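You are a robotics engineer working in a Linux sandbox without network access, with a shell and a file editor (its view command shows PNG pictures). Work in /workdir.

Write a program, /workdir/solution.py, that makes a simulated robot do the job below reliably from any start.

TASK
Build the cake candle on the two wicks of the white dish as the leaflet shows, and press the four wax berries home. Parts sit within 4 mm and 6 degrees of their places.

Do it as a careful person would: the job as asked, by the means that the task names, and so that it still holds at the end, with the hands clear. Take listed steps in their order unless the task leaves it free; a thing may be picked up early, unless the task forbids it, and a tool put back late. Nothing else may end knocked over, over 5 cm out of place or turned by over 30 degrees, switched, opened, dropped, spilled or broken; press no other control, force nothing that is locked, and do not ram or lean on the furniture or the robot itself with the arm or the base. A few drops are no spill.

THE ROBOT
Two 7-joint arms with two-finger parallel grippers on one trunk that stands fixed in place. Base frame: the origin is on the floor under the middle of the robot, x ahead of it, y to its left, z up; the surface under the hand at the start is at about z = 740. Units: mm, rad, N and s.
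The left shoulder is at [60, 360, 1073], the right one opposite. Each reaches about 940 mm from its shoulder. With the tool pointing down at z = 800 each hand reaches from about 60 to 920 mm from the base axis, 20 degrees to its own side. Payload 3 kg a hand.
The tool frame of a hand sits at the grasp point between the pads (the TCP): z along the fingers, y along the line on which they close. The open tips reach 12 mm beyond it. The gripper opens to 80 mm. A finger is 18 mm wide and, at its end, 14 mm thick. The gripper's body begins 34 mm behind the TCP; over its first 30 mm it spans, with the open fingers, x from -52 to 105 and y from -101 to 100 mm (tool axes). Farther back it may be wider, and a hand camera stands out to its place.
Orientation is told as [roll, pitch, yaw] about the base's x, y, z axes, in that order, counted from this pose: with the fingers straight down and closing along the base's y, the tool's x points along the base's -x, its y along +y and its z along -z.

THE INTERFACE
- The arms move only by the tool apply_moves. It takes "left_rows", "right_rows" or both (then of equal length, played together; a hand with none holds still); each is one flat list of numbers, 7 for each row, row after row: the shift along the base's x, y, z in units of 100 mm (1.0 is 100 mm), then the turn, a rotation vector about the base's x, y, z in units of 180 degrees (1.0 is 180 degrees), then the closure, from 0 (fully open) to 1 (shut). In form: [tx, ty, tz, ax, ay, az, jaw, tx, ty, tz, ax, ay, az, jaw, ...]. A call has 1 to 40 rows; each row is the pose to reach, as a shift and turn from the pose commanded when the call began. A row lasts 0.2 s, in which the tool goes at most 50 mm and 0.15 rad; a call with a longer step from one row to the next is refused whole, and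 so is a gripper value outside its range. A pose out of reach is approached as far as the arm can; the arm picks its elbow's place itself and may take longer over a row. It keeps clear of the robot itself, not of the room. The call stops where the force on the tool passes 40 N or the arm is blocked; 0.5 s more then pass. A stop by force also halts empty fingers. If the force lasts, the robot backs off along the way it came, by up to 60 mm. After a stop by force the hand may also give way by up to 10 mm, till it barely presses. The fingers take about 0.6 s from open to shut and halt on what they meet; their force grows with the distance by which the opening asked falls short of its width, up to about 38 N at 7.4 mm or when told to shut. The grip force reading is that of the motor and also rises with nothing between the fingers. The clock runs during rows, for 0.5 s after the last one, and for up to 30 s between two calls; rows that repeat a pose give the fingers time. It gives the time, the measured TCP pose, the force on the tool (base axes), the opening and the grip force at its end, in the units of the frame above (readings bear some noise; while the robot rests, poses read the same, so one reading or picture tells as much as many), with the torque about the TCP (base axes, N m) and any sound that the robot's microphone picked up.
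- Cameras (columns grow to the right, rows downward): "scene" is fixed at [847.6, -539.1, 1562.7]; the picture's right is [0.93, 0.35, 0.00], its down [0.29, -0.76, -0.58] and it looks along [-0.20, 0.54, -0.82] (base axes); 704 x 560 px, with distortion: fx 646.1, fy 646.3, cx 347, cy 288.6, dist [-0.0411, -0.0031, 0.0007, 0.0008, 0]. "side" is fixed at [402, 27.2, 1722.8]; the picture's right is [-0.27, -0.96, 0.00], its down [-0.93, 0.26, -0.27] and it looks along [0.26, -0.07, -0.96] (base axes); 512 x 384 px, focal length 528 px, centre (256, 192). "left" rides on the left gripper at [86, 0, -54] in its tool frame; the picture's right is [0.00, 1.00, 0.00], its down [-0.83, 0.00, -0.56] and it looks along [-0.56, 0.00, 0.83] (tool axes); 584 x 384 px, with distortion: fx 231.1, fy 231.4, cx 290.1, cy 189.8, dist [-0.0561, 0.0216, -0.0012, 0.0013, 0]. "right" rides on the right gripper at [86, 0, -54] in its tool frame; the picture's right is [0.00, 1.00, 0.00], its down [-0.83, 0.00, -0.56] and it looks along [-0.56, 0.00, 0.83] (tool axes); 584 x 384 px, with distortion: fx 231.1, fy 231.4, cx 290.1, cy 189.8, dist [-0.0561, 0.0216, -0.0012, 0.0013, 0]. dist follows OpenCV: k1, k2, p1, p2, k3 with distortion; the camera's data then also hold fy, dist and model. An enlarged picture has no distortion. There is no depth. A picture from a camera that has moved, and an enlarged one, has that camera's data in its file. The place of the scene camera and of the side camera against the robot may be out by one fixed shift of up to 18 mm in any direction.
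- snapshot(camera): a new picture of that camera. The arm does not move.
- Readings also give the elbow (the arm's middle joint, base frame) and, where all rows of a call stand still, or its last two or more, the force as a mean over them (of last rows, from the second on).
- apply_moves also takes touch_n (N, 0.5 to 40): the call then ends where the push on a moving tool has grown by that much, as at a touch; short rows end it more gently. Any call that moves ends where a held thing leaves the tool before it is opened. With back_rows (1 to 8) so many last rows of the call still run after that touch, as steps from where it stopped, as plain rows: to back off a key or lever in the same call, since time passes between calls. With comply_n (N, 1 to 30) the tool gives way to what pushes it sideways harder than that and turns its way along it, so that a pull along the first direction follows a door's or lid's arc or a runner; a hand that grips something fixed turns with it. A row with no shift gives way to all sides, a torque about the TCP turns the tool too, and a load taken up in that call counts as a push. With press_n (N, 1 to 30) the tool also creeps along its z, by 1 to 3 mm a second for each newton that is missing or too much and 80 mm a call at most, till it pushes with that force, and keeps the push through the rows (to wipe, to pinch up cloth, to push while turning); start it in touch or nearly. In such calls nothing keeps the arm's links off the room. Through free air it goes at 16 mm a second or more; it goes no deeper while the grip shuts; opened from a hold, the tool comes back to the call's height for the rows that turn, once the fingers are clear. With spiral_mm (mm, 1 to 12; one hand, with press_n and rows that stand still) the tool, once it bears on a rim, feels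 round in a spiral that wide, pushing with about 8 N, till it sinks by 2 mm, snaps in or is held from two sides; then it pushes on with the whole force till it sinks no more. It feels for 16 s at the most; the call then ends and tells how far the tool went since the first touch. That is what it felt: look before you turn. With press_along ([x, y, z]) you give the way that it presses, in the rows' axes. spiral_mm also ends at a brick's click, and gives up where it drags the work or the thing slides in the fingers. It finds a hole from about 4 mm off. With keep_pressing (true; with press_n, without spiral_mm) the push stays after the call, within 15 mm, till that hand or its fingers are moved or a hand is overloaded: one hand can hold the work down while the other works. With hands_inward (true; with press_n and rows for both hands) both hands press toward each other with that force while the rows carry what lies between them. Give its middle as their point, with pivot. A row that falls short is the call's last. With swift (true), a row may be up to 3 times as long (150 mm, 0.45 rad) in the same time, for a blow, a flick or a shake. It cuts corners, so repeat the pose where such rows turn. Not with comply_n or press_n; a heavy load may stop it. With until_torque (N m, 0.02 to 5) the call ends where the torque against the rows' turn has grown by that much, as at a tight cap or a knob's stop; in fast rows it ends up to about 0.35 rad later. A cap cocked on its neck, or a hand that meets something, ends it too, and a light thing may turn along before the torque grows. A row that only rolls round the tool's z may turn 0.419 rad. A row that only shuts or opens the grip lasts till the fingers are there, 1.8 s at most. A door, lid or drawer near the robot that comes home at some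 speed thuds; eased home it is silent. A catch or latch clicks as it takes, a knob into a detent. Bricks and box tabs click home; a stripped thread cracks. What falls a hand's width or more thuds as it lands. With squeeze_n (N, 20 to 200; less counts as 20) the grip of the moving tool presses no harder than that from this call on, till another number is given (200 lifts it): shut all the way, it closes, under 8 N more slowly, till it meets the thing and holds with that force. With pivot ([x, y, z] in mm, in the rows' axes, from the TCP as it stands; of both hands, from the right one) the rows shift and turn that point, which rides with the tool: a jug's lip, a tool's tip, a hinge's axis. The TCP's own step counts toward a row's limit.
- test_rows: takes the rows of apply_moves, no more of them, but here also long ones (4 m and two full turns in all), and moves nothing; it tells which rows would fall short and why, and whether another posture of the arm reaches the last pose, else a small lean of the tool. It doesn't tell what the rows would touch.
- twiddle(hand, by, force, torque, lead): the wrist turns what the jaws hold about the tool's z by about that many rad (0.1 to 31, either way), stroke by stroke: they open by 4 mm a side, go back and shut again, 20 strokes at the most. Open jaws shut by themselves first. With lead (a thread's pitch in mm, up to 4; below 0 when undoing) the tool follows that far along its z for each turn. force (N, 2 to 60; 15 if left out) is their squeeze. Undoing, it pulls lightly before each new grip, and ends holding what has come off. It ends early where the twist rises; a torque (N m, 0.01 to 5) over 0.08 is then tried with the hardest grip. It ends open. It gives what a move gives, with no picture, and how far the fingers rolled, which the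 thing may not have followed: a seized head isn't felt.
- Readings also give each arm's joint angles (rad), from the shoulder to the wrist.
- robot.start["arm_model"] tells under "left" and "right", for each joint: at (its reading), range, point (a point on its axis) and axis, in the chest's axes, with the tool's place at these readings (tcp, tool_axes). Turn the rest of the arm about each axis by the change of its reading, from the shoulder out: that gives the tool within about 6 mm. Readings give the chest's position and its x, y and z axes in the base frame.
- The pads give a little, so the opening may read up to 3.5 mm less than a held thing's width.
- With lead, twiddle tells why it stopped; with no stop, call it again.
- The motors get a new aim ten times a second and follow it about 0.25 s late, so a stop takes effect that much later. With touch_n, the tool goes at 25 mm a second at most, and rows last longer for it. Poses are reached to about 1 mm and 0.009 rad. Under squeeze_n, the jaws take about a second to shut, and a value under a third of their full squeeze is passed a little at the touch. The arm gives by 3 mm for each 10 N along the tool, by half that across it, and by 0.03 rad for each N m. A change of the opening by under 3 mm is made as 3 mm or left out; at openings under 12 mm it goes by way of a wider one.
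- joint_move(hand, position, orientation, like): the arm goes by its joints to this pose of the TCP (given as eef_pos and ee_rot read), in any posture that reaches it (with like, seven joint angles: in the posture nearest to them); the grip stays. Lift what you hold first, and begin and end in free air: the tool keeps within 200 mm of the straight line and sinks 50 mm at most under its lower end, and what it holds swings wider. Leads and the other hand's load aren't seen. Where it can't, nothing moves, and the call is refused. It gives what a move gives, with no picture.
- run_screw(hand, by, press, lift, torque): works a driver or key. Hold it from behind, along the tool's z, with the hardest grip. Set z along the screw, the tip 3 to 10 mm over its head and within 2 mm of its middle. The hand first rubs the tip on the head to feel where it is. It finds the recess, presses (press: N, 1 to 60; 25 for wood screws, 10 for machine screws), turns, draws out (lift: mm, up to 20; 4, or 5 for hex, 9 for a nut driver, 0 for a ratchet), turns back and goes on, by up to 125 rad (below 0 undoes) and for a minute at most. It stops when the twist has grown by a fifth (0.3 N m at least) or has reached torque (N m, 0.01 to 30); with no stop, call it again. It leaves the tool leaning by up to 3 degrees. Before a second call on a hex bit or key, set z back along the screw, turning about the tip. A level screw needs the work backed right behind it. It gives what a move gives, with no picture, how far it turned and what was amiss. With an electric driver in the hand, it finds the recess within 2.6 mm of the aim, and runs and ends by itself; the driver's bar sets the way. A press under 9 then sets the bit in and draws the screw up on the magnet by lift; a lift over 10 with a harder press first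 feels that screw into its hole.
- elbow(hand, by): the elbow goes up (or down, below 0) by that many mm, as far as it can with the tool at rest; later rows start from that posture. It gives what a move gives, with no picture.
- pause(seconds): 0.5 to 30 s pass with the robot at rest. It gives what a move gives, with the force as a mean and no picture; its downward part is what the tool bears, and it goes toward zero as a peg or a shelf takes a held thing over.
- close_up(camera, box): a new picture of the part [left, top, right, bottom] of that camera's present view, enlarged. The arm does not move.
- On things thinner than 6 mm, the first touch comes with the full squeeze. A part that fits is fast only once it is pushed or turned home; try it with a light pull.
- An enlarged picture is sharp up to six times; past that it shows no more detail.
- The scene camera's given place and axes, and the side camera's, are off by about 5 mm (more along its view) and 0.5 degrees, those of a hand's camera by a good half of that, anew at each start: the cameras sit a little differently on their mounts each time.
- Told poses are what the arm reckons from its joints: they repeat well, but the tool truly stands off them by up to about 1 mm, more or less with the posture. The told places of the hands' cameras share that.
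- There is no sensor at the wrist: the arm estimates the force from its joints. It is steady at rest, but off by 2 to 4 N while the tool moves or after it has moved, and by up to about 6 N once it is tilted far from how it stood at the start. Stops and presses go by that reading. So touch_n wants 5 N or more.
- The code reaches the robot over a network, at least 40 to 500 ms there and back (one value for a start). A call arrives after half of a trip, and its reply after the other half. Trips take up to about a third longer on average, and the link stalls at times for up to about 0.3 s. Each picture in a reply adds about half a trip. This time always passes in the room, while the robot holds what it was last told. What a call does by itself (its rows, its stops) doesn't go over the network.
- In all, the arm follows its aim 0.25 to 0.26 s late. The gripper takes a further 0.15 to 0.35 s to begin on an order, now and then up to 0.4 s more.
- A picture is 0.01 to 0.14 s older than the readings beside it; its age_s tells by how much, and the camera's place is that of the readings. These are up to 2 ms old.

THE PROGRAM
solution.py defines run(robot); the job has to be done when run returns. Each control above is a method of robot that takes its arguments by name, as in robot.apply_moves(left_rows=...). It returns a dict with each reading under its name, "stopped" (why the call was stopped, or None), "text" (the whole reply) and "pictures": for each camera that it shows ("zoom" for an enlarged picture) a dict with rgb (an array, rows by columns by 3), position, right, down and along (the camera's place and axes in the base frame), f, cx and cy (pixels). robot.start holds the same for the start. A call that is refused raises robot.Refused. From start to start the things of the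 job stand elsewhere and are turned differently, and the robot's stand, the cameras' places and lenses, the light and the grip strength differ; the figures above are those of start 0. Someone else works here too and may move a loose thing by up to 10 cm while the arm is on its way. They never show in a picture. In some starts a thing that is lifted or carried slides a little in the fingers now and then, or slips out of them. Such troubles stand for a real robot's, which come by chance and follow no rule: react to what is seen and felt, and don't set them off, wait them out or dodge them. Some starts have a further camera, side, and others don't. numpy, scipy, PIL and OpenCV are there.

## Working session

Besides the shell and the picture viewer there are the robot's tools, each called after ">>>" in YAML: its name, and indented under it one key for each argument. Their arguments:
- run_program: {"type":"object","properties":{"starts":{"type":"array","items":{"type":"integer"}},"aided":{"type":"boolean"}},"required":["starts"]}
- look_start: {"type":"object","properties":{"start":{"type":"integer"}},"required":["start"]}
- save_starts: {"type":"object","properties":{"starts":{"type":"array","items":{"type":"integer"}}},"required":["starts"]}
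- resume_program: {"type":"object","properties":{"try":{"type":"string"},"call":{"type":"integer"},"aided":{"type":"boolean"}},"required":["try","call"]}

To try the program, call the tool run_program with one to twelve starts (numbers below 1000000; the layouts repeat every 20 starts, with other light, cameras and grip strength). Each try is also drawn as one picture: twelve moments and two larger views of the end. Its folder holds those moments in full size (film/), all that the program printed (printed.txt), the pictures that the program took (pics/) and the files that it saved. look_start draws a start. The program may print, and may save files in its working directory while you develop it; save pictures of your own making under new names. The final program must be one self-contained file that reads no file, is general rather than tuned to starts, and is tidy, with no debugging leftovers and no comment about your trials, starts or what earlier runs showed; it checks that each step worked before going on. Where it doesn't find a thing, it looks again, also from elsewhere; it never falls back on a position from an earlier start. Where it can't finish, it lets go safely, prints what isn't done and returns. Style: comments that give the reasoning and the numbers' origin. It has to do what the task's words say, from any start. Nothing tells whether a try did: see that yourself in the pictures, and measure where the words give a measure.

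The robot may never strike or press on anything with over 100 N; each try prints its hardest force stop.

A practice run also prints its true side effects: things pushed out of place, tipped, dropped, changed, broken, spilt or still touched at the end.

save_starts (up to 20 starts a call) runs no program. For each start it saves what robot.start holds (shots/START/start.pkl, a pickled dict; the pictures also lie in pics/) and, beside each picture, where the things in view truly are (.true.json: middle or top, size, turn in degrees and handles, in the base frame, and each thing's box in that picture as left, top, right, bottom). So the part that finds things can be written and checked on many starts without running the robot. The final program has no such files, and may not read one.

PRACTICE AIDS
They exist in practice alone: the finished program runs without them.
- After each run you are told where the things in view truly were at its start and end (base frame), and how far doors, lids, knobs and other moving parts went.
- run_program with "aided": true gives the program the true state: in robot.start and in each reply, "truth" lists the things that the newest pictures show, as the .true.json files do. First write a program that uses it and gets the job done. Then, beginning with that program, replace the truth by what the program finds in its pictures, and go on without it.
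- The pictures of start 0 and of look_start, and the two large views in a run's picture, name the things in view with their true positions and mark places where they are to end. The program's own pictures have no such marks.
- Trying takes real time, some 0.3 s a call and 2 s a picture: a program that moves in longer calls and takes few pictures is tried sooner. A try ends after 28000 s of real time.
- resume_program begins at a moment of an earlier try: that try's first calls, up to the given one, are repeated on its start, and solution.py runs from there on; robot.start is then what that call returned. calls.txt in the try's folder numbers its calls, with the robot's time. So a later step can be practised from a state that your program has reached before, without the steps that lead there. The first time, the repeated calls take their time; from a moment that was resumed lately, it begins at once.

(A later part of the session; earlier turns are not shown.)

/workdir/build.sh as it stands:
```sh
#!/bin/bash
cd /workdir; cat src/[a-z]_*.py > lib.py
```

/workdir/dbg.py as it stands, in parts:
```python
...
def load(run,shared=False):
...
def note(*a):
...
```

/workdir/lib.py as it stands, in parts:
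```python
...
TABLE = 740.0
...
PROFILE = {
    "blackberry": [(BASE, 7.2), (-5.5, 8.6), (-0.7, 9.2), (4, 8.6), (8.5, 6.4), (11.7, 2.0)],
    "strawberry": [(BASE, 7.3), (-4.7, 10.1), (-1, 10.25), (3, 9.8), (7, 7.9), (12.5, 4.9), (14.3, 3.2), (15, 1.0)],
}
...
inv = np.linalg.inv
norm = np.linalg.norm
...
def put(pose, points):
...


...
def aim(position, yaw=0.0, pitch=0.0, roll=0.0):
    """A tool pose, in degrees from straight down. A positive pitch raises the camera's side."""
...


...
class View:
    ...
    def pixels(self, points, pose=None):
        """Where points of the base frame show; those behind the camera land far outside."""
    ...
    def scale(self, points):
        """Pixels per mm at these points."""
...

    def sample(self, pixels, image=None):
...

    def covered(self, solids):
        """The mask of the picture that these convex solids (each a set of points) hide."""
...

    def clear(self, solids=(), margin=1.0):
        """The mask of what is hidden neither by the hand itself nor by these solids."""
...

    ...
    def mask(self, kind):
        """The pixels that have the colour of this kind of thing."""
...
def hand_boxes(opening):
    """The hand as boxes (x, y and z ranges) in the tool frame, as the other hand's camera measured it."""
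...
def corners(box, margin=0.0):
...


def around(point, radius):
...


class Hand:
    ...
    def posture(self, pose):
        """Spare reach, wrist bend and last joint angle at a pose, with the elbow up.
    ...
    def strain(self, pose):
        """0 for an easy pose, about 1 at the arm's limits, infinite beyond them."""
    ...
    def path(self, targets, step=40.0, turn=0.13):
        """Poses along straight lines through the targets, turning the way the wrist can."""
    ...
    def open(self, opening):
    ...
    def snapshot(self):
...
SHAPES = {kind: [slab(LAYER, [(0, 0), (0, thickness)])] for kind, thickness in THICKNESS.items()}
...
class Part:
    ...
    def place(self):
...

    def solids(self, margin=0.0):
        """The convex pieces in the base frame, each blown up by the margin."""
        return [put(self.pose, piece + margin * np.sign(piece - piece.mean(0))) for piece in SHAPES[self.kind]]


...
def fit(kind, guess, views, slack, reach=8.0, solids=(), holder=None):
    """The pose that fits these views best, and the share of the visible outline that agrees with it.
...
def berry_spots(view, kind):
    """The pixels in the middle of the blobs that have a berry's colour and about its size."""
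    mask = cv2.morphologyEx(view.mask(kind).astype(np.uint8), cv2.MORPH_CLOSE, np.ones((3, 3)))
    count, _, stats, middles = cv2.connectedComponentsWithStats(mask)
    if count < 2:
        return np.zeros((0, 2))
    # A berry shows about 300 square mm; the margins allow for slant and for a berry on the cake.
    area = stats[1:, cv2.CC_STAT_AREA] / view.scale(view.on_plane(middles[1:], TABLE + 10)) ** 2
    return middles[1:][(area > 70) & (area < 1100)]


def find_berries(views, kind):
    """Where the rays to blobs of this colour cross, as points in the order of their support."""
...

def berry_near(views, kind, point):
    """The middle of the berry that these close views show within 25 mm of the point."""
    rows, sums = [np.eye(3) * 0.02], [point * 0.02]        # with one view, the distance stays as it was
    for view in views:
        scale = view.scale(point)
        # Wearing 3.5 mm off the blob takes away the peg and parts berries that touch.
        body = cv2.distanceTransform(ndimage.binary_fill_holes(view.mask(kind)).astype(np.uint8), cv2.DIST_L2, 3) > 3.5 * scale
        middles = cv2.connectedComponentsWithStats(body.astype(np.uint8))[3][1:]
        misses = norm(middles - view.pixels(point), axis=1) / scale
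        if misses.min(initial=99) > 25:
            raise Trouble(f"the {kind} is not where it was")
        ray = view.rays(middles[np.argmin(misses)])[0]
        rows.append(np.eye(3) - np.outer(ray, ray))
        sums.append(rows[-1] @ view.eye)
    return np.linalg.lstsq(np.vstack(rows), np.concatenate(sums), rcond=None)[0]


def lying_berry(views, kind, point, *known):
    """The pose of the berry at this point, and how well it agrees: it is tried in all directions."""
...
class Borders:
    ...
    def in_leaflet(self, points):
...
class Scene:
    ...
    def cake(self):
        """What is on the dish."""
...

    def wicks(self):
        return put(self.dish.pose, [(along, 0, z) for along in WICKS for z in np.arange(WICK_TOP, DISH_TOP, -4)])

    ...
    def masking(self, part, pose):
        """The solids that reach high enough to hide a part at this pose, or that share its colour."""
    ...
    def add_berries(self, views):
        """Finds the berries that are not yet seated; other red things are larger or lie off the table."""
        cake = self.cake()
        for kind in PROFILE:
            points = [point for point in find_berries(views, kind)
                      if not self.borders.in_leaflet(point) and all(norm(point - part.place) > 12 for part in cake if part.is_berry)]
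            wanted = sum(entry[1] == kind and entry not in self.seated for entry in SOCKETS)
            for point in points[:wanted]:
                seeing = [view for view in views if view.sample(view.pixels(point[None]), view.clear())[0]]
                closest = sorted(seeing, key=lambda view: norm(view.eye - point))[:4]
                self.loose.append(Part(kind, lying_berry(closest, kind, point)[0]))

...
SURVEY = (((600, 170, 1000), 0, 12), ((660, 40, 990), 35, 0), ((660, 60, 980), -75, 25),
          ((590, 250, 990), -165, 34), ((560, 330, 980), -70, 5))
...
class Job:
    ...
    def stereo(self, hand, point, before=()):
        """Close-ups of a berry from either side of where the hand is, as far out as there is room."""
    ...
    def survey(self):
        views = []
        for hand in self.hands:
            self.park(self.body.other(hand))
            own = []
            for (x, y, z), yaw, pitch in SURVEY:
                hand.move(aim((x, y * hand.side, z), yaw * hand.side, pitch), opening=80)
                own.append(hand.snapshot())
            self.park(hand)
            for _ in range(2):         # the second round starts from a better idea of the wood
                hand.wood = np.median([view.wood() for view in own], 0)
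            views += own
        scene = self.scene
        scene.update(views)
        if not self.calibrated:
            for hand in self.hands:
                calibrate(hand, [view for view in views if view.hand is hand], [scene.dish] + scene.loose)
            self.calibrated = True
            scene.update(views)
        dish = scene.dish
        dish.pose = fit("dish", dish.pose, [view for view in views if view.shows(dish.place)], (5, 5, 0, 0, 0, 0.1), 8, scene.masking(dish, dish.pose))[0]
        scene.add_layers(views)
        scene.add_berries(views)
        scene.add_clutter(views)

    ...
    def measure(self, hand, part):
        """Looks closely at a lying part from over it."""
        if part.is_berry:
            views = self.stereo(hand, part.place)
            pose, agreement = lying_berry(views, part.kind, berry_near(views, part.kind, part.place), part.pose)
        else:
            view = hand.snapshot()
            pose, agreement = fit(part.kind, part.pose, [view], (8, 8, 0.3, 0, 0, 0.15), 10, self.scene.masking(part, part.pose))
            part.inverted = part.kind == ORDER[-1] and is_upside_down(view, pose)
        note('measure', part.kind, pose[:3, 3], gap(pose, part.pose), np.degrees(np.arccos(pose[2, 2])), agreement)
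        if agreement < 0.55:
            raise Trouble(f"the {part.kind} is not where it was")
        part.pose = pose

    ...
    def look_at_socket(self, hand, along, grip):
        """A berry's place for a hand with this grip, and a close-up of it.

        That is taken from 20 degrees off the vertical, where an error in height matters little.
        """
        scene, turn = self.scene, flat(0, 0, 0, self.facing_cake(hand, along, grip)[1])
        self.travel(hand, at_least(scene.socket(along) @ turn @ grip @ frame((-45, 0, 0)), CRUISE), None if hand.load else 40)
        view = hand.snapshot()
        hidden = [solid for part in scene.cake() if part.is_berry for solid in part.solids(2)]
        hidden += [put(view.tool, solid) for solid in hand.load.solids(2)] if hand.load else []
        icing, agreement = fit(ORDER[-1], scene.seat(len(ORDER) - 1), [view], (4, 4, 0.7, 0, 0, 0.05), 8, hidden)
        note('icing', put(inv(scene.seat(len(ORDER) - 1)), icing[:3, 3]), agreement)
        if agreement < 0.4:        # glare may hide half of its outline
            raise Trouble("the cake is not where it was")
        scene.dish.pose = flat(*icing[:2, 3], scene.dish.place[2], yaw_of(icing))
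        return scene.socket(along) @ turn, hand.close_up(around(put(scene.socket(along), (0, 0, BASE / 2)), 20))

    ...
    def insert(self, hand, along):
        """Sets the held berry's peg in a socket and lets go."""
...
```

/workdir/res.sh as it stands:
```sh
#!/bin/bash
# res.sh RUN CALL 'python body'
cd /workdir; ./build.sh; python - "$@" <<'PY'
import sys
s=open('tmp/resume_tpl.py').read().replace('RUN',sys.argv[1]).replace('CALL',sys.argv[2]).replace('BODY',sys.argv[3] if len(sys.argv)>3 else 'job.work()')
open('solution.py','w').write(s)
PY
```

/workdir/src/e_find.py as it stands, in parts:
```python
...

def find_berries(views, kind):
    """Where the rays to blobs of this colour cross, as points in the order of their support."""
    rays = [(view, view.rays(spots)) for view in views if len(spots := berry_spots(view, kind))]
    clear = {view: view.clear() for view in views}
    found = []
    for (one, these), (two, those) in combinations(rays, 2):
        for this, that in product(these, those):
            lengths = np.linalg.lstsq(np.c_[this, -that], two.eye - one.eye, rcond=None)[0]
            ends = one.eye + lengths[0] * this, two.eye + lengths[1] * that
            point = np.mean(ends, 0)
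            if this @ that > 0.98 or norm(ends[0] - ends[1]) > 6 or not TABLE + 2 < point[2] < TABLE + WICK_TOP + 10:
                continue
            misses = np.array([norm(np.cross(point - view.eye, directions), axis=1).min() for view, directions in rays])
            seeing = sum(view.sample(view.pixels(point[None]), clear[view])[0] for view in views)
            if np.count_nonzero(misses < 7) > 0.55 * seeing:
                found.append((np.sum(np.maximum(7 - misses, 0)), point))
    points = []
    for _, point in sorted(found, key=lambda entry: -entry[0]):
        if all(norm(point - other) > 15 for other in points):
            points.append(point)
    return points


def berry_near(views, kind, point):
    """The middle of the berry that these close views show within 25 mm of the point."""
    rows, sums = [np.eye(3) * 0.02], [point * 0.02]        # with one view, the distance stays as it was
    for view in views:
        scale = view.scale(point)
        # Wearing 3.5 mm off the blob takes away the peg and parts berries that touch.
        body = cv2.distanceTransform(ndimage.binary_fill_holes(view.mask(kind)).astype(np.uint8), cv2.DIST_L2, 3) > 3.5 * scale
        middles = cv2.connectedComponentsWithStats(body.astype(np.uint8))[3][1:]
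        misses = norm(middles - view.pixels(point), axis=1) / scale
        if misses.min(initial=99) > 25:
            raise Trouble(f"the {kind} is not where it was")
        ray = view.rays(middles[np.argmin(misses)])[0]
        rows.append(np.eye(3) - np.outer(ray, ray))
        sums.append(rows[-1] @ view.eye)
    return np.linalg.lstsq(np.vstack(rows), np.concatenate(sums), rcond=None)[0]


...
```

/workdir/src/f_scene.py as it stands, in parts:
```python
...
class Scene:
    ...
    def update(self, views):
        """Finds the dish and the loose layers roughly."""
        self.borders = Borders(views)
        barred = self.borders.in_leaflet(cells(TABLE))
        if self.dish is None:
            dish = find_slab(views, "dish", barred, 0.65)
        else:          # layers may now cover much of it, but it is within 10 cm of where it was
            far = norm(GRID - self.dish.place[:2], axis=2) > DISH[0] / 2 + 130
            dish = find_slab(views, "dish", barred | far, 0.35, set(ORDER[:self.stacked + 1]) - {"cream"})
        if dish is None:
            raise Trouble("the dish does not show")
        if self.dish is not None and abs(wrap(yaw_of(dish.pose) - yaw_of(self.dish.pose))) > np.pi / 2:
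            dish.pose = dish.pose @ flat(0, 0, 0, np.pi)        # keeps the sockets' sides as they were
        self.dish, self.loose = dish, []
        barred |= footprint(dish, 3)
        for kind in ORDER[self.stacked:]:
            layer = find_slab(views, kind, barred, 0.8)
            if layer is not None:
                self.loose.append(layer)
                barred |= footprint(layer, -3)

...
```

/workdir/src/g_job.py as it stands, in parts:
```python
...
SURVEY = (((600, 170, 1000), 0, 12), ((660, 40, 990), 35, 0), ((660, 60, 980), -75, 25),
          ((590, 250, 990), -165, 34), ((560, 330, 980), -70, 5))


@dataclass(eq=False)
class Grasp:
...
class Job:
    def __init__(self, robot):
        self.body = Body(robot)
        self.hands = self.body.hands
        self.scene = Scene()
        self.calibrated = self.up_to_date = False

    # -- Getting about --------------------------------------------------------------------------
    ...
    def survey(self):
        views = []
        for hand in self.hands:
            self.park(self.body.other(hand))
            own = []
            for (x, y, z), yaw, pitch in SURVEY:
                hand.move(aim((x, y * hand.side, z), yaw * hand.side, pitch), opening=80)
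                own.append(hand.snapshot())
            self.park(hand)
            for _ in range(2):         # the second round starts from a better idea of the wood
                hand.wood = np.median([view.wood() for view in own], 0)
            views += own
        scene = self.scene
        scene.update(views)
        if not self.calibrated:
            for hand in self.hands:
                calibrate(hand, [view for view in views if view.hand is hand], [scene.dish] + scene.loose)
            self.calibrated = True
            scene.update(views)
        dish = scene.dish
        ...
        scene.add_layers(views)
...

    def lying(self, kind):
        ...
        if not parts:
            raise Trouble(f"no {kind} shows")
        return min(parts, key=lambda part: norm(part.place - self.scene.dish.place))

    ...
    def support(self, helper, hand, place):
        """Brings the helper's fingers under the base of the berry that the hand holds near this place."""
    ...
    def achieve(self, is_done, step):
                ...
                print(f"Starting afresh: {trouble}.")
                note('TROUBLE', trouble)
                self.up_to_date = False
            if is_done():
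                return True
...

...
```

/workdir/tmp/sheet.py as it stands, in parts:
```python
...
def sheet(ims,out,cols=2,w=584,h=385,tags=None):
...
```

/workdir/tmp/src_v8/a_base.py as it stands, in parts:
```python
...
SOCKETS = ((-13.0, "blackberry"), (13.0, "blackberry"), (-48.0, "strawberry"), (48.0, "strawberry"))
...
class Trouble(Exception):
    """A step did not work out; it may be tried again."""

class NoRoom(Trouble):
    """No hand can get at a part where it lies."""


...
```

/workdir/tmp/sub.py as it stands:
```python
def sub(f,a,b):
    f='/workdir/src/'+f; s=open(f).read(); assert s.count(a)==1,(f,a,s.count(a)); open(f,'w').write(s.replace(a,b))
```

View /workdir/tmp/s.png

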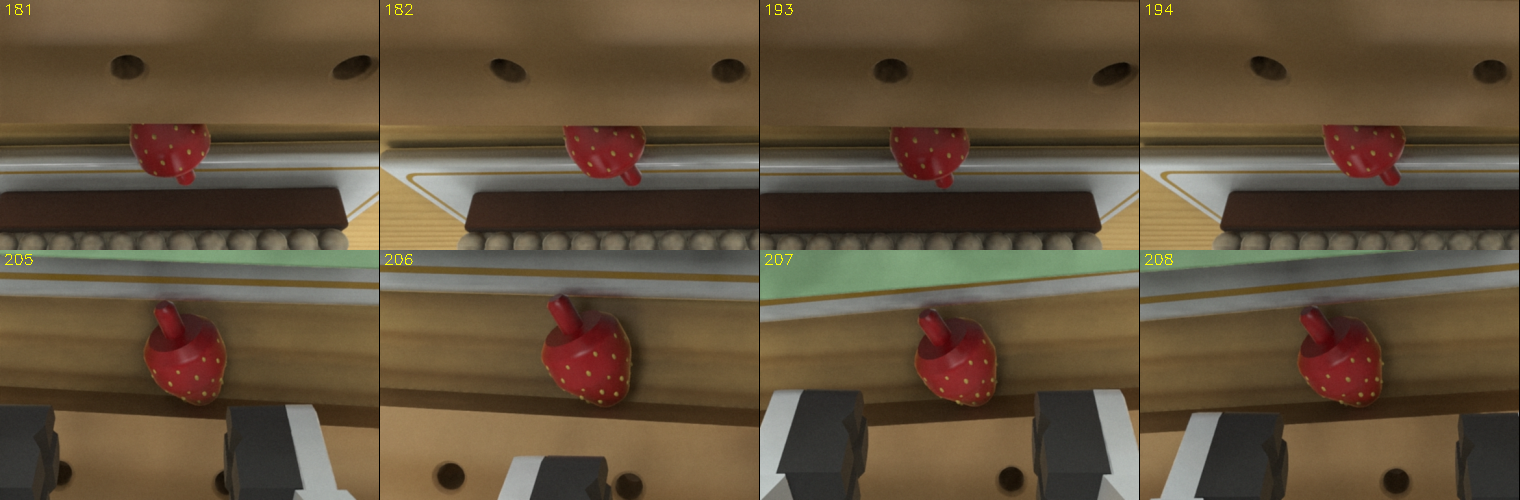

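```bash
cd /workdir; rm -rf tmp/src_v9; cp -r src tmp/src_v9; python - <<'EOF'
import sys; sys.path.insert(0,'tmp')
from sub import sub
sub('e_find.py','''    mask = cv2.morphologyEx(view.mask(kind).astype(np.uint8), cv2.MORPH_CLOSE, np.ones((3, 3)))
''','''    mask = cv2.morphologyEx(view.mask(kind) * view.clear(), cv2.MORPH_CLOSE, np.ones((3, 3)))
''')
sub('e_find.py','''def berry_near(views, kind, point):
    """The middle of the berry that these close views show within 25 mm of the point."""''','''def berry_near(views, kind, point, others=()):
    """The middle of the berry that these close views show within 25 mm of the point, but for these other solids."""''')
sub('e_find.py','''        body = cv2.distanceTransform(ndimage.binary_fill_holes(view.mask(kind)).astype(np.uint8), cv2.DIST_L2, 3) > 3.5 * scale
''','''        blobs = ndimage.binary_fill_holes(view.mask(kind)) * (1 - view.covered(others))
        body = cv2.distanceTransform(blobs, cv2.DIST_L2, 3) > 3.5 * scale
''')
sub('d_fit.py','''    def solids(self, margin=0.0):''','''    def may_hide(self, point, eye):
        """It cannot if one face of its bounding box has both the point and the eye on its outer side."""
        shape, local = np.vstack(SHAPES[self.kind]), put(inv(self.pose), [point, eye])
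        return not np.c_[local > shape.max(0), local < shape.min(0)].all(0).any()

    def solids(self, margin=0.0):''')
sub('f_scene.py','''    def wicks(self):''','''    def seated_solids(self):
        """The berries on the cake. A loose one that touches them would blend into them in a picture."""
        return [solid for part in self.cake() if part.is_berry for solid in part.solids(2)]

    def wicks(self):''')
sub('f_scene.py','''        cake = self.cake()
        for kind in PROFILE:
            points = [point for point in find_berries(views, kind)
                      if not self.borders.in_leaflet(point) and all(norm(point - part.place) > 12 for part in cake if part.is_berry)]
''','''        for view in views:
            view.before = self.seated_solids()
        for kind in PROFILE:
            points = [point for point in find_berries(views, kind) if not self.borders.in_leaflet(point)]
''')
sub('g_job.py','''        if part.is_berry:
            views = self.stereo(hand, part.place)
            pose, agreement = lying_berry(views, part.kind, berry_near(views, part.kind, part.place), part.pose)
        else:
            view = hand.snapshot()
            pose, agreement = fit(part.kind, part.pose, [view], (8, 8, 0.3, 0, 0, 0.15), 10, self.scene.masking(part, part.pose))
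''','''        scene = self.scene
        if part.is_berry:
            views = self.stereo(hand, part.place, scene.seated_solids())
            point = berry_near(views, part.kind, part.place, scene.seated_solids())
            for view, other in product(views, scene.blocks + scene.cake()):
                view.before += other.solids(1) if other.may_hide(point, view.eye) else []
            pose, agreement = lying_berry(views, part.kind, point, part.pose)
        else:
            view = hand.snapshot()
            pose, agreement = fit(part.kind, part.pose, [view], (8, 8, 0.3, 0, 0, 0.15), 10, scene.masking(part, part.pose))
''')
sub('g_job.py','''        hidden = [solid for part in scene.cake() if part.is_berry for solid in part.solids(2)]
        hidden += [put(view.tool, solid) for solid in hand.load.solids(2)] if hand.load else []
''','''        hidden = scene.seated_solids() + ([put(view.tool, solid) for solid in hand.load.solids(2)] if hand.load else [])
''')
EOF
./build.sh
cat > tmp/t_occl.py <<'EOF'
import sys,pickle; sys.path.insert(0,'/workdir')
from lib import *; import dbg, lib
def test(run,call,idx,kind,guess):
    V=dbg.load(run); job=pickle.load(open(f'runs/{run}/state_{call}.pkl','rb')); sc=job.scene
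    views=[V[i] for i in idx]
    for v in views: v.before=sc.seated_solids()
    p=berry_near(views,kind,np.array(guess,float),sc.seated_solids())
    for v,o in product(views,sc.blocks+sc.cake()):
        v.before+=o.solids(1) if o.may_hide(p,v.eye) else []
    pose,a=lying_berry(views,kind,p)
    print(run,idx,p.round(1),pose[:3,3].round(1),pose[:3,2].round(2),round(a,2),[len(v.before) for v in views])
import glob,re
def call(run,c): return max(int(re.findall(r'state_(\d+)',f)[0]) for f in glob.glob(f'runs/{run}/state_*') if int(re.findall(r'state_(\d+)',f)[0])<=c)
for run,c,idx,kind,g in [('056_start122',1047,[181,182],'strawberry',(708,145,752)),('056_start122',1086,[193,194],'strawberry',(708,145,752)),('056_start122',1124,[205,206],'strawberry',(708,145,752)),('056_start122',1133,[207,208],'strawberry',(708,145,752)),
  ('056_start120',362,[64,65],'blackberry',(713,40,753)),('056_start120',400,[76,77],'blackberry',(713,40,753)),('056_start120',439,[88,89],'blackberry',(713,40,753)),('056_start121',620,[114,115],'blackberry',(692,-55,833)),('056_start121',300,[52,53],'blackberry',(694.8,-121.4,840.7)),('056_start121',810,[159,160],'strawberry',(696.8,-104,835.7)),('056_start122',616,[107,108],'blackberry',(642.6,91.9,832.3))]:
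    test(run,call(run,c),idx,kind,g)
# surveys
for run,c,last in [('056_start121',562,93),('056_start121',586,103),('056_start121',611,113),('056_start121',648,125)]:
    V=dbg.load(run); job=pickle.load(open(f'runs/{run}/state_{c}.pkl','rb')); sc=job.scene; sc.loose=[]
    sc.add_berries(V[last-9:last+1]); print(run,c,[(p.kind,p.place.round(1)) for p in sc.loose])
EOF
python tmp/t_occl.py; grep -E 'measure blackberry \[71' runs/056_start120/notes.txt
```

```text
056_start122 [181, 182] [707.6 144.6 752.7] [709.7 144.2 751.4] [-0.88 -0.38  0.29] 0.75 [7, 7]
056_start122 [193, 194] [708.3 144.4 753.5] [709.8 144.1 751.6] [-0.87 -0.38  0.31] 0.79 [7, 7]
056_start122 [205, 206] [710.6 144.7 750.1] [709.6 144.8 750.8] [ 0.84  0.42 -0.34] 0.92 [12, 6]
056_start122 [207, 208] [709.8 144.9 753. ] [709.2 144.6 752. ] [0.58 0.51 0.63] 0.91 [12, 12]
056_start120 [64, 65] [714.9  41.8 755.7] [713.5  40.5 753.6] [-0.84 -0.12 -0.53] 0.64 [1, 1]
056_start120 [76, 77] [712.2  42.  753. ] [712.5  40.3 752. ] [-0.85  0.05 -0.53] 0.8 [1, 1]
056_start120 [88, 89] [712.9  42.1 753. ] [712.9  40.2 752.6] [-0.86  0.05 -0.51] 0.71 [1, 1]
65 c362 measure blackberry [713.2 40.5 753.4] [2.81 0.10] 126.9 0.49
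77 c400 measure blackberry [712.2 40.3 752.2] [1.92 0.03] 128.1 0.55
89 c439 measure blackberry [712.6 40.1 752.8] [2.59 0.03] 126.9 0.49
101 c478 measure blackberry [712.8 40.4 753.1] [1.87 0.10] 126.8 0.58Traceback (most recent call last):
  File "/workdir/tmp/t_occl.py", line 16, in <module>
    test(run,call(run,c),idx,kind,g)
    ~~~~^^^^^^^^^^^^^^^^^^^^^^^^^^^^
  File "/workdir/tmp/t_occl.py", line 7, in test
    p=berry_near(views,kind,np.array(guess,float),sc.seated_solids())
  File "/workdir/lib.py", line 834, in berry_near
    raise Trouble(f"the {kind} is not where it was")
lib.Trouble: the blackberry is not where it was
```

```bash
cd /workdir; cat > tmp/t2.py <<'EOF'
import sys,pickle; sys.path.insert(0,'/workdir'); sys.path.insert(0,'tmp')
from lib import *; import dbg; from sheet import sheet
run='056_start121'
V=dbg.load(run); job=pickle.load(open(f'runs/{run}/state_611.pkl','rb')); sc=job.scene
print(sc.seated,[(p.kind,p.place) for p in sc.cake()[6:]+sc.loose])
ims=[]
for i in (114,115):
    v=V[i]; im=v.rgb.copy(); c=v.covered(sc.seated_solids()); im[c>0]//=2; ims+= [im, np.dstack([v.mask('blackberry')*255]*3).astype(np.uint8)]
sheet(ims,'tmp/s.png',4,380,300)
EOF
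python tmp/t2.py
```

```text
[(-13.0, 'blackberry')] [('blackberry', array([692.00668328, -77.08321012, 830.        ])), ('blackberry', array([690.24322333, -66.26408406, 835.93338069])), ('strawberry', array([ 677.53334849, -184.11058516,  751.13208933])), ('strawberry', array([ 695.09935475, -275.49336431,  750.19885265]))]
```

View /workdir/tmp/s.png

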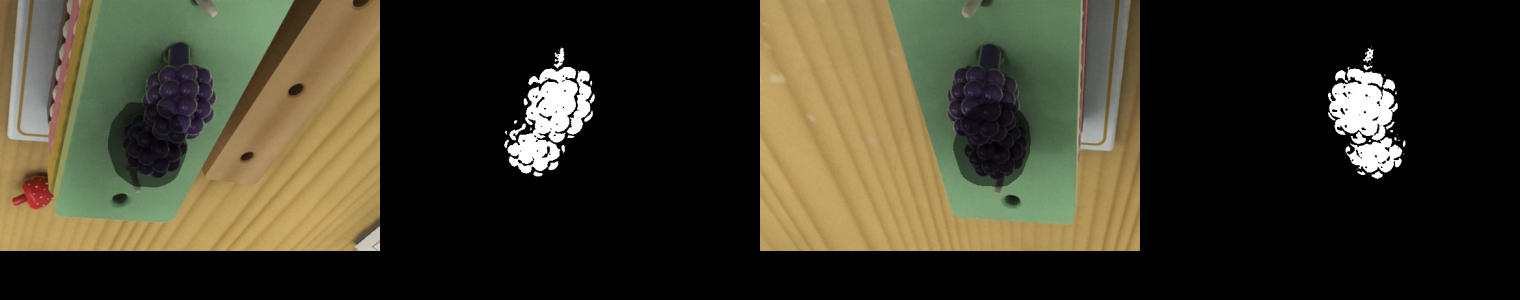

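```bash
cd /workdir; cat >> tmp/t2.py <<'EOF'
ims=[]
for i in (114,115):
    view=V[i]; point=np.array([692,-55,833.]); scale=view.scale(point)
    blobs = ndimage.binary_fill_holes(view.mask('blackberry')) * (1 - view.covered(sc.seated_solids()))
    d=cv2.distanceTransform(blobs, cv2.DIST_L2, 3); print(scale,d.max()/scale,view.pixels(point),blobs.dtype)
    ims+=[np.dstack([blobs*255]*3).astype(np.uint8),np.dstack([(d>3.5*scale)*255]*3).astype(np.uint8)]
sheet(ims,'tmp/s.png',4,380,300)
EOF
python tmp/t2.py
```

```text
[(-13.0, 'blackberry')] [('blackberry', array([692.00668328, -77.08321012, 830.        ])), ('blackberry', array([690.24322333, -66.26408406, 835.93338069])), ('strawberry', array([ 677.53334849, -184.11058516,  751.13208933])), ('strawberry', array([ 695.09935475, -275.49336431,  750.19885265]))]
5.467854276721694 4.168655368054832 [271.99176657 140.98639459] uint8
5.477103432442215 3.4474973233796034 [347.02388506 139.83684469] uint8
```

View /workdir/tmp/s.png

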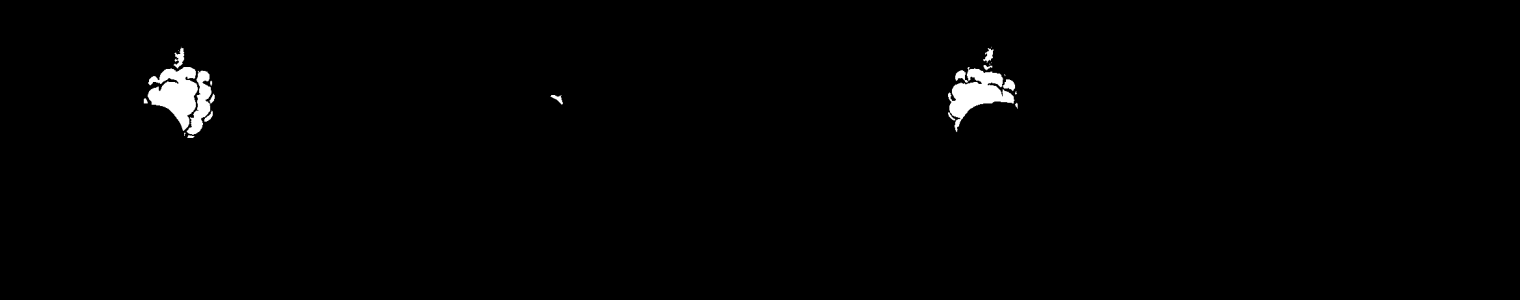

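```bash
cd /workdir; python - <<'EOF'
import sys; sys.path.insert(0,'tmp')
from sub import sub
sub('e_find.py','''        # Wearing 3.5 mm off the blob takes away the peg and parts berries that touch.
        blobs = ndimage.binary_fill_holes(view.mask(kind)) * (1 - view.covered(others))
        body = cv2.distanceTransform(blobs, cv2.DIST_L2, 3) > 3.5 * scale
        middles = cv2.connectedComponentsWithStats(body.astype(np.uint8))[3][1:]
''','''        blobs = ndimage.binary_fill_holes(ndimage.binary_closing(view.mask(kind), iterations=2))       # glints leave cracks
        # Wearing 3.5 mm off the blob takes away the peg and parts berries that touch.
        body = cv2.distanceTransform(blobs.astype(np.uint8), cv2.DIST_L2, 3) > 3.5 * scale
        middles = cv2.connectedComponentsWithStats(body * (1 - view.covered(others)))[3][1:]
''')
EOF
./build.sh; python tmp/t_occl.py
```

```text
056_start122 [181, 182] [708.2 144.4 753.1] [709.9 144.2 751.4] [-0.89 -0.38  0.27] 0.75 [7, 7]
056_start122 [193, 194] [708.3 144.4 753.6] [709.6 144.1 751.5] [-0.88 -0.37  0.3 ] 0.78 [7, 7]
056_start122 [205, 206] [710.5 144.6 749.7] [709.6 144.8 750.8] [ 0.84  0.42 -0.34] 0.92 [12, 6]
056_start122 [207, 208] [710.3 144.7 750.6] [709.5 144.6 752. ] [0.59 0.52 0.63] 0.89 [12, 12]
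056_start120 [64, 65] [714.9  41.  756. ] [714.3  40.6 754.3] [0.75 0.05 0.66] 0.62 [1, 1]
056_start120 [76, 77] [713.4  40.8 754.6] [712.6  40.1 752.2] [-0.86 -0.09 -0.5 ] 0.78 [1, 1]
056_start120 [88, 89] [714.1  40.6 755.2] [713.2  40.1 752.7] [-0.92 -0.12 -0.37] 0.78 [1, 1]
056_start121 [114, 115] [691.6 -53.7 838.9] [692.1 -56.3 836.2] [-0.09  0.1   0.99] 0.58 [2, 2]
056_start121 [52, 53] [ 694.4 -122.1  841.6] [ 694.8 -121.4  840.8] [-0.04  0.02  1.  ] 0.89 [0, 0]
056_start121 [159, 160] [ 696.9 -104.1  836.8] [ 696.8 -104.   835.7] [0.06 0.64 0.76] 1.0 [2, 2]
056_start122 [107, 108] [641.7  91.5 833.5] [642.4  91.9 832.5] [-0.42 -0.91  0.05] 0.85 [2, 2]
056_start121 562 [('blackberry', array([691.8, -57.4, 833.8])), ('strawberry', array([ 677.2, -184.6,  750.9])), ('strawberry', array([ 694. , -275.6,  750.8]))]
056_start121 586 [('blackberry', array([691.6, -57.2, 834.7])), ('strawberry', array([ 677.2, -184.3,  750.6])), ('strawberry', array([ 694.5, -275.4,  750.4]))]
056_start121 611 [('blackberry', array([691.6, -57. , 834. ])), ('strawberry', array([ 677.5, -184.1,  751.1])), ('strawberry', array([ 695.1, -275.5,  750.2]))]
056_start121 648 [('blackberry', array([691.6, -56.9, 834.8])), ('strawberry', array([ 677.4, -183.7,  751.3])), ('strawberry', array([ 694.7, -274.9,  750.4]))]
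```

```bash
cd /workdir; ./res.sh 056_start121 562 'job.up_to_date=False; job.work()'; cat solution.py
```

```text
import sys; sys.path.insert(0,'/workdir')
from lib import *
import dbg
def run(robot):
    dbg.attach(robot); dbg.count(robot); job=dbg.restore(robot,'056_start121',562); dbg.checkpoints()
    try:
        job.up_to_date=False; job.work()
    finally: dbg.finish()
```

>>> resume_program:
  try: "056_start121"
  call: 562

```text
start 121: the program ran to its end; ended at 1343 s after 390 calls; force stops 0; side effects: none; picture: runs/057_start121/film.png
truly, at the start (base frame, mm): wicked cake dish middle [691.0, -62.0, 787.0], turned -86.0 degrees; brown wax sponge middle [783.0, 109.0, 747.0], turned -153.0 degrees; wax cream layer middle [558.0, -184.0, 745.0], turned 162.0 degrees; pink wax sponge middle [504.0, -310.0, 747.0], turned -127.0 degrees; wax cream layer middle [533.0, -52.0, 745.0], turned 136.0 degrees; yellow wax sponge middle [543.0, 92.0, 747.0], turned 36.0 degrees; green wax icing middle [817.0, -283.0, 746.0], turned -61.0 degrees; wax strawberry middle [677.0, -184.0, 750.0], turned 92.0 degrees; wax blackberry middle [860.0, -15.0, 749.0], turned 172.0 degrees; wax blackberry middle [617.0, -117.0, 749.0], turned 67.0 degrees; wax strawberry middle [695.0, -276.0, 750.0], turned -172.0 degrees; unwicked tin middle [670.0, -458.0, 753.0], turned -90.0 degrees; unwicked tin middle [670.0, -550.0, 753.0], turned -90.0 degrees; unwicked tin middle [762.0, -458.0, 753.0], turned -90.0 degrees
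truly, at the end (base frame, mm): wicked cake dish middle [692.0, -62.0, 787.0], turned -86.0 degrees; brown wax sponge middle [692.0, -62.0, 756.0], turned 93.0 degrees; wax cream layer middle [692.0, -62.0, 792.0], turned -86.0 degrees; pink wax sponge middle [692.0, -62.0, 780.0], turned -87.0 degrees; wax cream layer middle [692.0, -63.0, 768.0], turned 94.0 degrees; yellow wax sponge middle [691.0, -62.0, 804.0], turned 93.0 degrees; green wax icing middle [692.0, -63.0, 816.0], turned -86.0 degrees; wax strawberry middle [695.0, -111.0, 829.0], turned -130.0 degrees; wax blackberry middle [691.0, -50.0, 827.0], turned -132.0 degrees; wax blackberry middle [693.0, -76.0, 827.0], turned 139.0 degrees; wax strawberry middle [689.0, -15.0, 829.0], turned -131.0 degrees; brown carton back bottom flap middle [536.0, 485.0, 750.0], turned to 0.0 degrees (shut 90.0, open 0.0); brown carton back wall middle [620.0, 485.0, 750.0], turned to 178.0 degrees (shut 90.0, open 0.0); unwicked tin middle [670.0, -458.0, 753.0], turned -90.0 degrees; brown carton front bottom flap middle [536.0, 615.0, 742.0], turned to 0.0 degrees (shut 90.0, open 0.0); red tape gun middle [653.0, 276.0, 769.0], turned 0.0 degrees
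truly, parts that move: brown carton back bottom flap turns from 90 (shut) to 0 (open) degrees: 0 at the start, 0 to 0 on the way, 0 at the end; brown carton right bottom flap turns from 90 (shut) to 0 (open) degrees: -0 at the start, -0 to -0 on the way, -0 at the end; brown carton back wall turns from 90 (shut) to 0 (open) degrees: 178 at the start, 178 to 178 on the way, 178 at the end; brown carton right wall turns from 90 (shut) to 0 (open) degrees: 2 at the start, 2 to 2 on the way, 2 at the end; brown carton right top flap turns from 90 (shut) to 0 (open) degrees: -0 at the start, -0 to -0 on the way, -0 at the end; brown carton back top flap turns from 90 (shut) to 0 (open) degrees: 0 at the start, 0 to 0 on the way, 0 at the end; brown carton front bottom flap turns from 90 (shut) to 0 (open) degrees: 0 at the start, 0 to 0 on the way, 0 at the end
The cake candle is built and its berries are home.
```

```bash
cd /workdir; grep -h ' leaflet ' runs/04[4-9]*/notes.txt runs/05*/notes.txt | awk '{print $4}' | sort -n | awk 'NR==1{a=$1} {b=$1} END{print "foot x from",a,"to",b}'; cat > tmp/t_further.py <<'EOF'
import sys,pickle; sys.path.insert(0,'/workdir')
from lib import *
job=pickle.load(open('runs/056_start121/state_562.pkl','rb'))
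for (x,y,z),yaw,pitch in list(SURVEY)+[None and 0 or ((470,120,960),0,30),((560,380,970),40,20),((700,260,960),-70,5),((680,-20,960),60,5),((520,200,950),-120,20),((500,60,950),-30,10),((640,300,960),-20,10),((700,200,960),-100,15)]:
    out=[]
    for h in job.hands:
        pose=aim((x,y*h.side,z),yaw*h.side,pitch); cam=pose@h.mount
        pts=put(pose,np.vstack([corners(b) for b in hand_boxes(80)]))
        hit=cam[:3,3]+cam[:3,2]*(TABLE-cam[2,3])/cam[2,2]
        out.append((round(h.strain(pose),2),np.round(h.posture(pose),2).tolist()))
        if h.side==1: info=(cam[:3,3].round(),hit.round(),'maxx',pts[:,0].max().round(),'minz',pts[:,2].min().round())
    print((x,y,z),yaw,pitch,out[0],out[1][0],*info)
EOF
python tmp/t_further.py
```

```text
foot x from 780.0 to 927.0
(600, 170, 1000) 0 12 (0, [171.87, 1.2, 0.29]) 0 [ 523.  170. 1076.] [660. 170. 740.] maxx 707.0 minz 986.0
(660, 40, 990) 35 0 (0, [114.15, 1.05, 1.1]) 0 [ 586.  -12. 1049.] [757. 108. 740.] maxx 741.0 minz 978.0
(660, 60, 980) -75 25 (0, [58.79, 1.51, -0.69]) 0 [ 645.  116. 1072.] [659.  64. 740.] maxx 776.0 minz 965.0
(590, 250, 990) -165 34 (np.float64(0.39), [326.1, 0.27, -1.8]) 0.39 [ 631.  261. 1090.] [631. 261. 740.] maxx 652.0 minz 975.0
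(560, 330, 980) -70 5 (0, [282.48, 0.87, -1.07]) 0 [ 531.  410. 1046.] [589. 250. 740.] maxx 668.0 minz 967.0
(470, 120, 960) 0 30 (0, [218.03, 1.35, 0.34]) 0 [ 421.  120. 1056.] [443. 120. 740.] maxx 629.0 minz 945.0
(560, 380, 970) 40 20 (0, [230.06, 1.18, 0.48]) 0 [ 510.  338. 1056.] [571. 389. 740.] maxx 684.0 minz 956.0
(700, 260, 960) -70 5 (0, [141.87, 1.0, -1.0]) 0 [ 671.  340. 1026.] [725. 191. 740.] maxx 808.0 minz 947.0
(680, -20, 960) 60 5 (0, [73.18, 1.09, 1.53]) 0 [ 637.  -94. 1026.] [717.  44. 740.] maxx 786.0 minz 947.0
(520, 200, 950) -120 20 (0, [314.76, 0.75, -1.29]) 0 [ 553.  257. 1036.] [516. 192. 740.] maxx 611.0 minz 936.0
(500, 60, 950) -30 10 (0, [227.78, 1.01, 0.06]) 0 [ 431.  100. 1024.] [541.  36. 740.] maxx 629.0 minz 937.0
(640, 300, 960) -20 10 (0, [177.25, 1.09, -0.21]) 0 [ 566.  327. 1034.] [689. 282. 740.] maxx 764.0 minz 947.0
(700, 200, 960) -100 15 (0, [132.68, 1.02, -1.27]) 0 [ 713.  271. 1040.] [695. 169. 740.] maxx 801.0 minz 946.0
```

```bash
cd /workdir; python - <<'EOF'
import sys; sys.path.insert(0,'tmp')
from sub import sub
sub('d_fit.py','''    def may_hide(self, point, eye):
        """It cannot if one face of its bounding box has both the point and the eye on its outer side."""
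        shape, local = np.vstack(SHAPES[self.kind]), put(inv(self.pose), [point, eye])
        return not np.c_[local > shape.max(0), local < shape.min(0)].all(0).any()
''','''    def hides(self, points, eye):
        """Whether its bounding box lies between the eye and any of these points."""
        shape, lines = np.vstack(SHAPES[self.kind]), put(inv(self.pose), np.linspace(points, eye, 100))
        return np.all((lines > shape.min(0)) & (lines < shape.max(0)), -1).any()
''')
sub('g_job.py','''other.solids(1) if other.may_hide(point, view.eye) else []''','''other.solids(1) if other.hides(around(point, 8), view.eye) else []''')
sub('e_find.py','''def find_berries(views, kind):
    """Where the rays to blobs of this colour cross, as points in the order of their support."""
''','''def find_berries(views, kind, screens):
    """Where the rays to blobs of this colour cross, the best supported first: the point and the views that see it.

    Over half of the views have to agree, not counting those in which one of these parts screens the point.
    """
''')
sub('e_find.py','''            seeing = sum(view.sample(view.pixels(point[None]), clear[view])[0] for view in views)
            if np.count_nonzero(misses < 7) > 0.55 * seeing:
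                found.append((np.sum(np.maximum(7 - misses, 0)), point))
    points = []
    for _, point in sorted(found, key=lambda entry: -entry[0]):
        if all(norm(point - other) > 15 for other in points):
            points.append(point)
    return points
''','''            found.append((np.sum(np.maximum(7 - misses, 0)), np.count_nonzero(misses < 7), point))
    berries = []
    for _, agreeing, point in sorted(found, key=lambda entry: -entry[0]):
        if all(norm(point - other) > 15 for other, _ in berries):
            seeing = [view for view in views if view.sample(view.pixels(point[None]), clear[view])[0]
                      and not any(part.hides(point, view.eye) for part in screens)]
            if len(seeing) > 1 and agreeing > 0.55 * len(seeing):
                berries.append((point, seeing))
    return berries
''')
sub('f_scene.py','''            points = [point for point in find_berries(views, kind) if not self.borders.in_leaflet(point)]
            wanted = sum(entry[1] == kind and entry not in self.seated for entry in SOCKETS)
            for point in points[:wanted]:
                seeing = [view for view in views if view.sample(view.pixels(point[None]), view.clear())[0]]
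''','''            found = [entry for entry in find_berries(views, kind, self.blocks + self.cake()) if not self.borders.in_leaflet(entry[0])]
            wanted = sum(entry[1] == kind and entry not in self.seated for entry in SOCKETS)
            for point, seeing in found[:wanted]:
''')
sub('a_base.py','''class NoRoom(Trouble):''','''class Missing(Trouble):
    """A part does not show in the survey."""


class NoRoom(Trouble):''')
sub('f_scene.py','''raise Trouble("the dish does not show")''','''raise Missing("the dish does not show")''')
sub('g_job.py','''raise Trouble(f"no {kind} shows")''','''raise Missing(f"no {kind} shows")''')
sub('g_job.py','''          ((590, 250, 990), -165, 34), ((560, 330, 980), -70, 5))
''','''          ((590, 250, 990), -165, 34), ((560, 330, 980), -70, 5))
# Those added when a part is missing: they look behind the cake, at the near edge and to the side.
SEARCH = (((670, 260, 970), -70, 5), ((660, -20, 970), 60, 5), ((470, 120, 960), 0, 30), ((560, 380, 970), 40, 20))
''')
sub('g_job.py','''        self.calibrated = self.up_to_date = False
''','''        self.calibrated = self.up_to_date = self.searching = False
''')
sub('g_job.py','''            for (x, y, z), yaw, pitch in SURVEY:
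''','''            for (x, y, z), yaw, pitch in SURVEY + SEARCH * self.searching:
''')
sub('g_job.py','''                note('TROUBLE', trouble)
                self.up_to_date = False
''','''                note('TROUBLE', trouble)
                self.up_to_date, self.searching = False, isinstance(trouble, Missing)
''')
EOF
./build.sh; sed -i 's/o.may_hide(p,v.eye)/o.hides(around(p,8),v.eye)/' tmp/t_occl.py; time python tmp/t_occl.py; ls tmp/t_*.py; ls runs | wc -l
```

```text
056_start122 [181, 182] [708.2 144.4 753.1] [709.9 144.2 751.4] [-0.89 -0.38  0.27] 0.75 [7, 7]
056_start122 [193, 194] [708.3 144.4 753.6] [709.6 144.1 751.5] [-0.88 -0.37  0.3 ] 0.78 [7, 7]
056_start122 [205, 206] [710.5 144.6 749.7] [709.6 144.8 750.8] [ 0.84  0.42 -0.34] 0.92 [6, 6]
056_start122 [207, 208] [710.3 144.7 750.6] [709.5 144.6 752. ] [0.59 0.52 0.63] 0.89 [6, 6]
056_start120 [64, 65] [714.9  41.  756. ] [714.3  40.6 754.3] [0.75 0.05 0.66] 0.62 [1, 1]
056_start120 [76, 77] [713.4  40.8 754.6] [712.6  40.1 752.2] [-0.86 -0.09 -0.5 ] 0.78 [1, 1]
056_start120 [88, 89] [714.1  40.6 755.2] [713.2  40.1 752.7] [-0.92 -0.12 -0.37] 0.78 [1, 1]
056_start121 [114, 115] [691.6 -53.7 838.9] [692.1 -56.3 836.2] [-0.09  0.1   0.99] 0.58 [2, 2]
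056_start121 [52, 53] [ 694.4 -122.1  841.6] [ 694.8 -121.4  840.8] [-0.04  0.02  1.  ] 0.89 [0, 0]
056_start121 [159, 160] [ 696.9 -104.1  836.8] [ 696.8 -104.   835.7] [0.06 0.64 0.76] 1.0 [2, 2]
056_start122 [107, 108] [641.7  91.5 833.5] [642.4  91.9 832.5] [-0.42 -0.91  0.05] 0.85 [2, 2]
056_start121 562 [('blackberry', array([691.8, -57.4, 833.8])), ('strawberry', array([ 677.2, -184.6,  750.9])), ('strawberry', array([ 694. , -275.6,  750.8]))]
056_start121 586 [('blackberry', array([691.6, -57.2, 834.7])), ('strawberry', array([ 677.2, -184.3,  750.6])), ('strawberry', array([ 694.5, -275.4,  750.4]))]
056_start121 611 [('blackberry', array([691.6, -57. , 834. ])), ('strawberry', array([ 677.5, -184.1,  751.1])), ('strawberry', array([ 695.1, -275.5,  750.2]))]
056_start121 648 [('blackberry', array([691.6, -56.9, 834.8])), ('strawberry', array([ 677.4, -183.7,  751.3])), ('strawberry', array([ 694.7, -274.9,  750.4]))]
tmp/t_bord.py
tmp/t_cal.py
tmp/t_fallen.py
tmp/t_flat.py
tmp/t_flip.py
tmp/t_flip2.py
tmp/t_further.py
tmp/t_h2.py
tmp/t_heldall.py
tmp/t_heldfit.py
tmp/t_heldholes.py
tmp/t_heldv.py
tmp/t_holes.py
tmp/t_occl.py
tmp/t_plan.py
tmp/t_scene.py
tmp/t_scene2.py
tmp/t_slide.py
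tmp/t_step.py
114
real	0m16.927s
user	0m14.243s
sys	0m2.090s
```

```bash
cd /workdir; cat tmp/src_v9/[a-z]_*.py > tmp/lib_old.py; cat > tmp/t_berries.py <<'EOF'
import sys,pickle,glob,re,os; sys.path.insert(0,'/workdir'); sys.path.insert(0,'/workdir/tmp')
from lib import *; import dbg
from multiprocessing import Pool
def one(run):
    out=[]
    try:
        V=dbg.load(run); notes=open(f'runs/{run}/notes.txt').read().split('\n')
    except Exception as e: return out
    lastsurvey=None
    for l in notes:
        w=l.split()
        if len(w)>2 and w[2]=='leaflet': lastsurvey=int(w[0])
        if len(w)>3 and w[2]=='>>' and w[3] in('add_layer','add_berry') and lastsurvey==int(w[0]):
            lastsurvey=None
            try: job=pickle.load(open(f'runs/{run}/state_{w[1][1:]}.pkl','rb'))
            except Exception as e: continue
            sc=job.scene; old=[p for p in sc.loose if p.is_berry]; sc.loose=[]
            if not hasattr(sc,'blocks'): sc.blocks=[]
            views=V[int(w[0])-9:int(w[0])+1]
            for v in views: v.hand.mount=[h for h in job.hands if h.name==v.hand.name][0].mount; v.hand.wood=[h for h in job.hands if h.name==v.hand.name][0].wood
            sc.add_berries(views)
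            d=[min([norm(p.place-q.place) for q in sc.loose if q.kind==p.kind],default=999) for p in old]
            out.append((run,w[1],len(old),len(sc.loose),np.round(d,1).tolist()))
            for v in views: v.__dict__.pop('colours',None)
    return out
runs=sorted(os.path.basename(r) for r in glob.glob('runs/0[45]*'))
with Pool(6) as P: R=sum(P.map(one,runs,1),[])
print(len(R))
for r in R:
    if r[2]!=r[3] or max(r[4],default=0)>3: print(r)
EOF
nproc; time OMP_NUM_THREADS=1 python tmp/t_berries.py
```

```text
Shell command timed out.
Tool interaction exceeded 880.0 seconds.
```

```bash

```

```text
(no output)
```

```bash
cd /workdir; pkill -f t_berries; sleep 1; nproc; free -g; df -h /workdir | tail -1; du -sh runs; ls -la runs/056_start121/log.pkl
```

```text
2
               total        used        free      shared  buff/cache   available
Mem:               3           0           3           0           0           3
Swap:              0           0           0
/dev/vda        252G   25G   57G  31% /
23G	runs
-rw-r--r-- 1 agent agent 143118574 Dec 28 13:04 runs/056_start121/log.pkl
```

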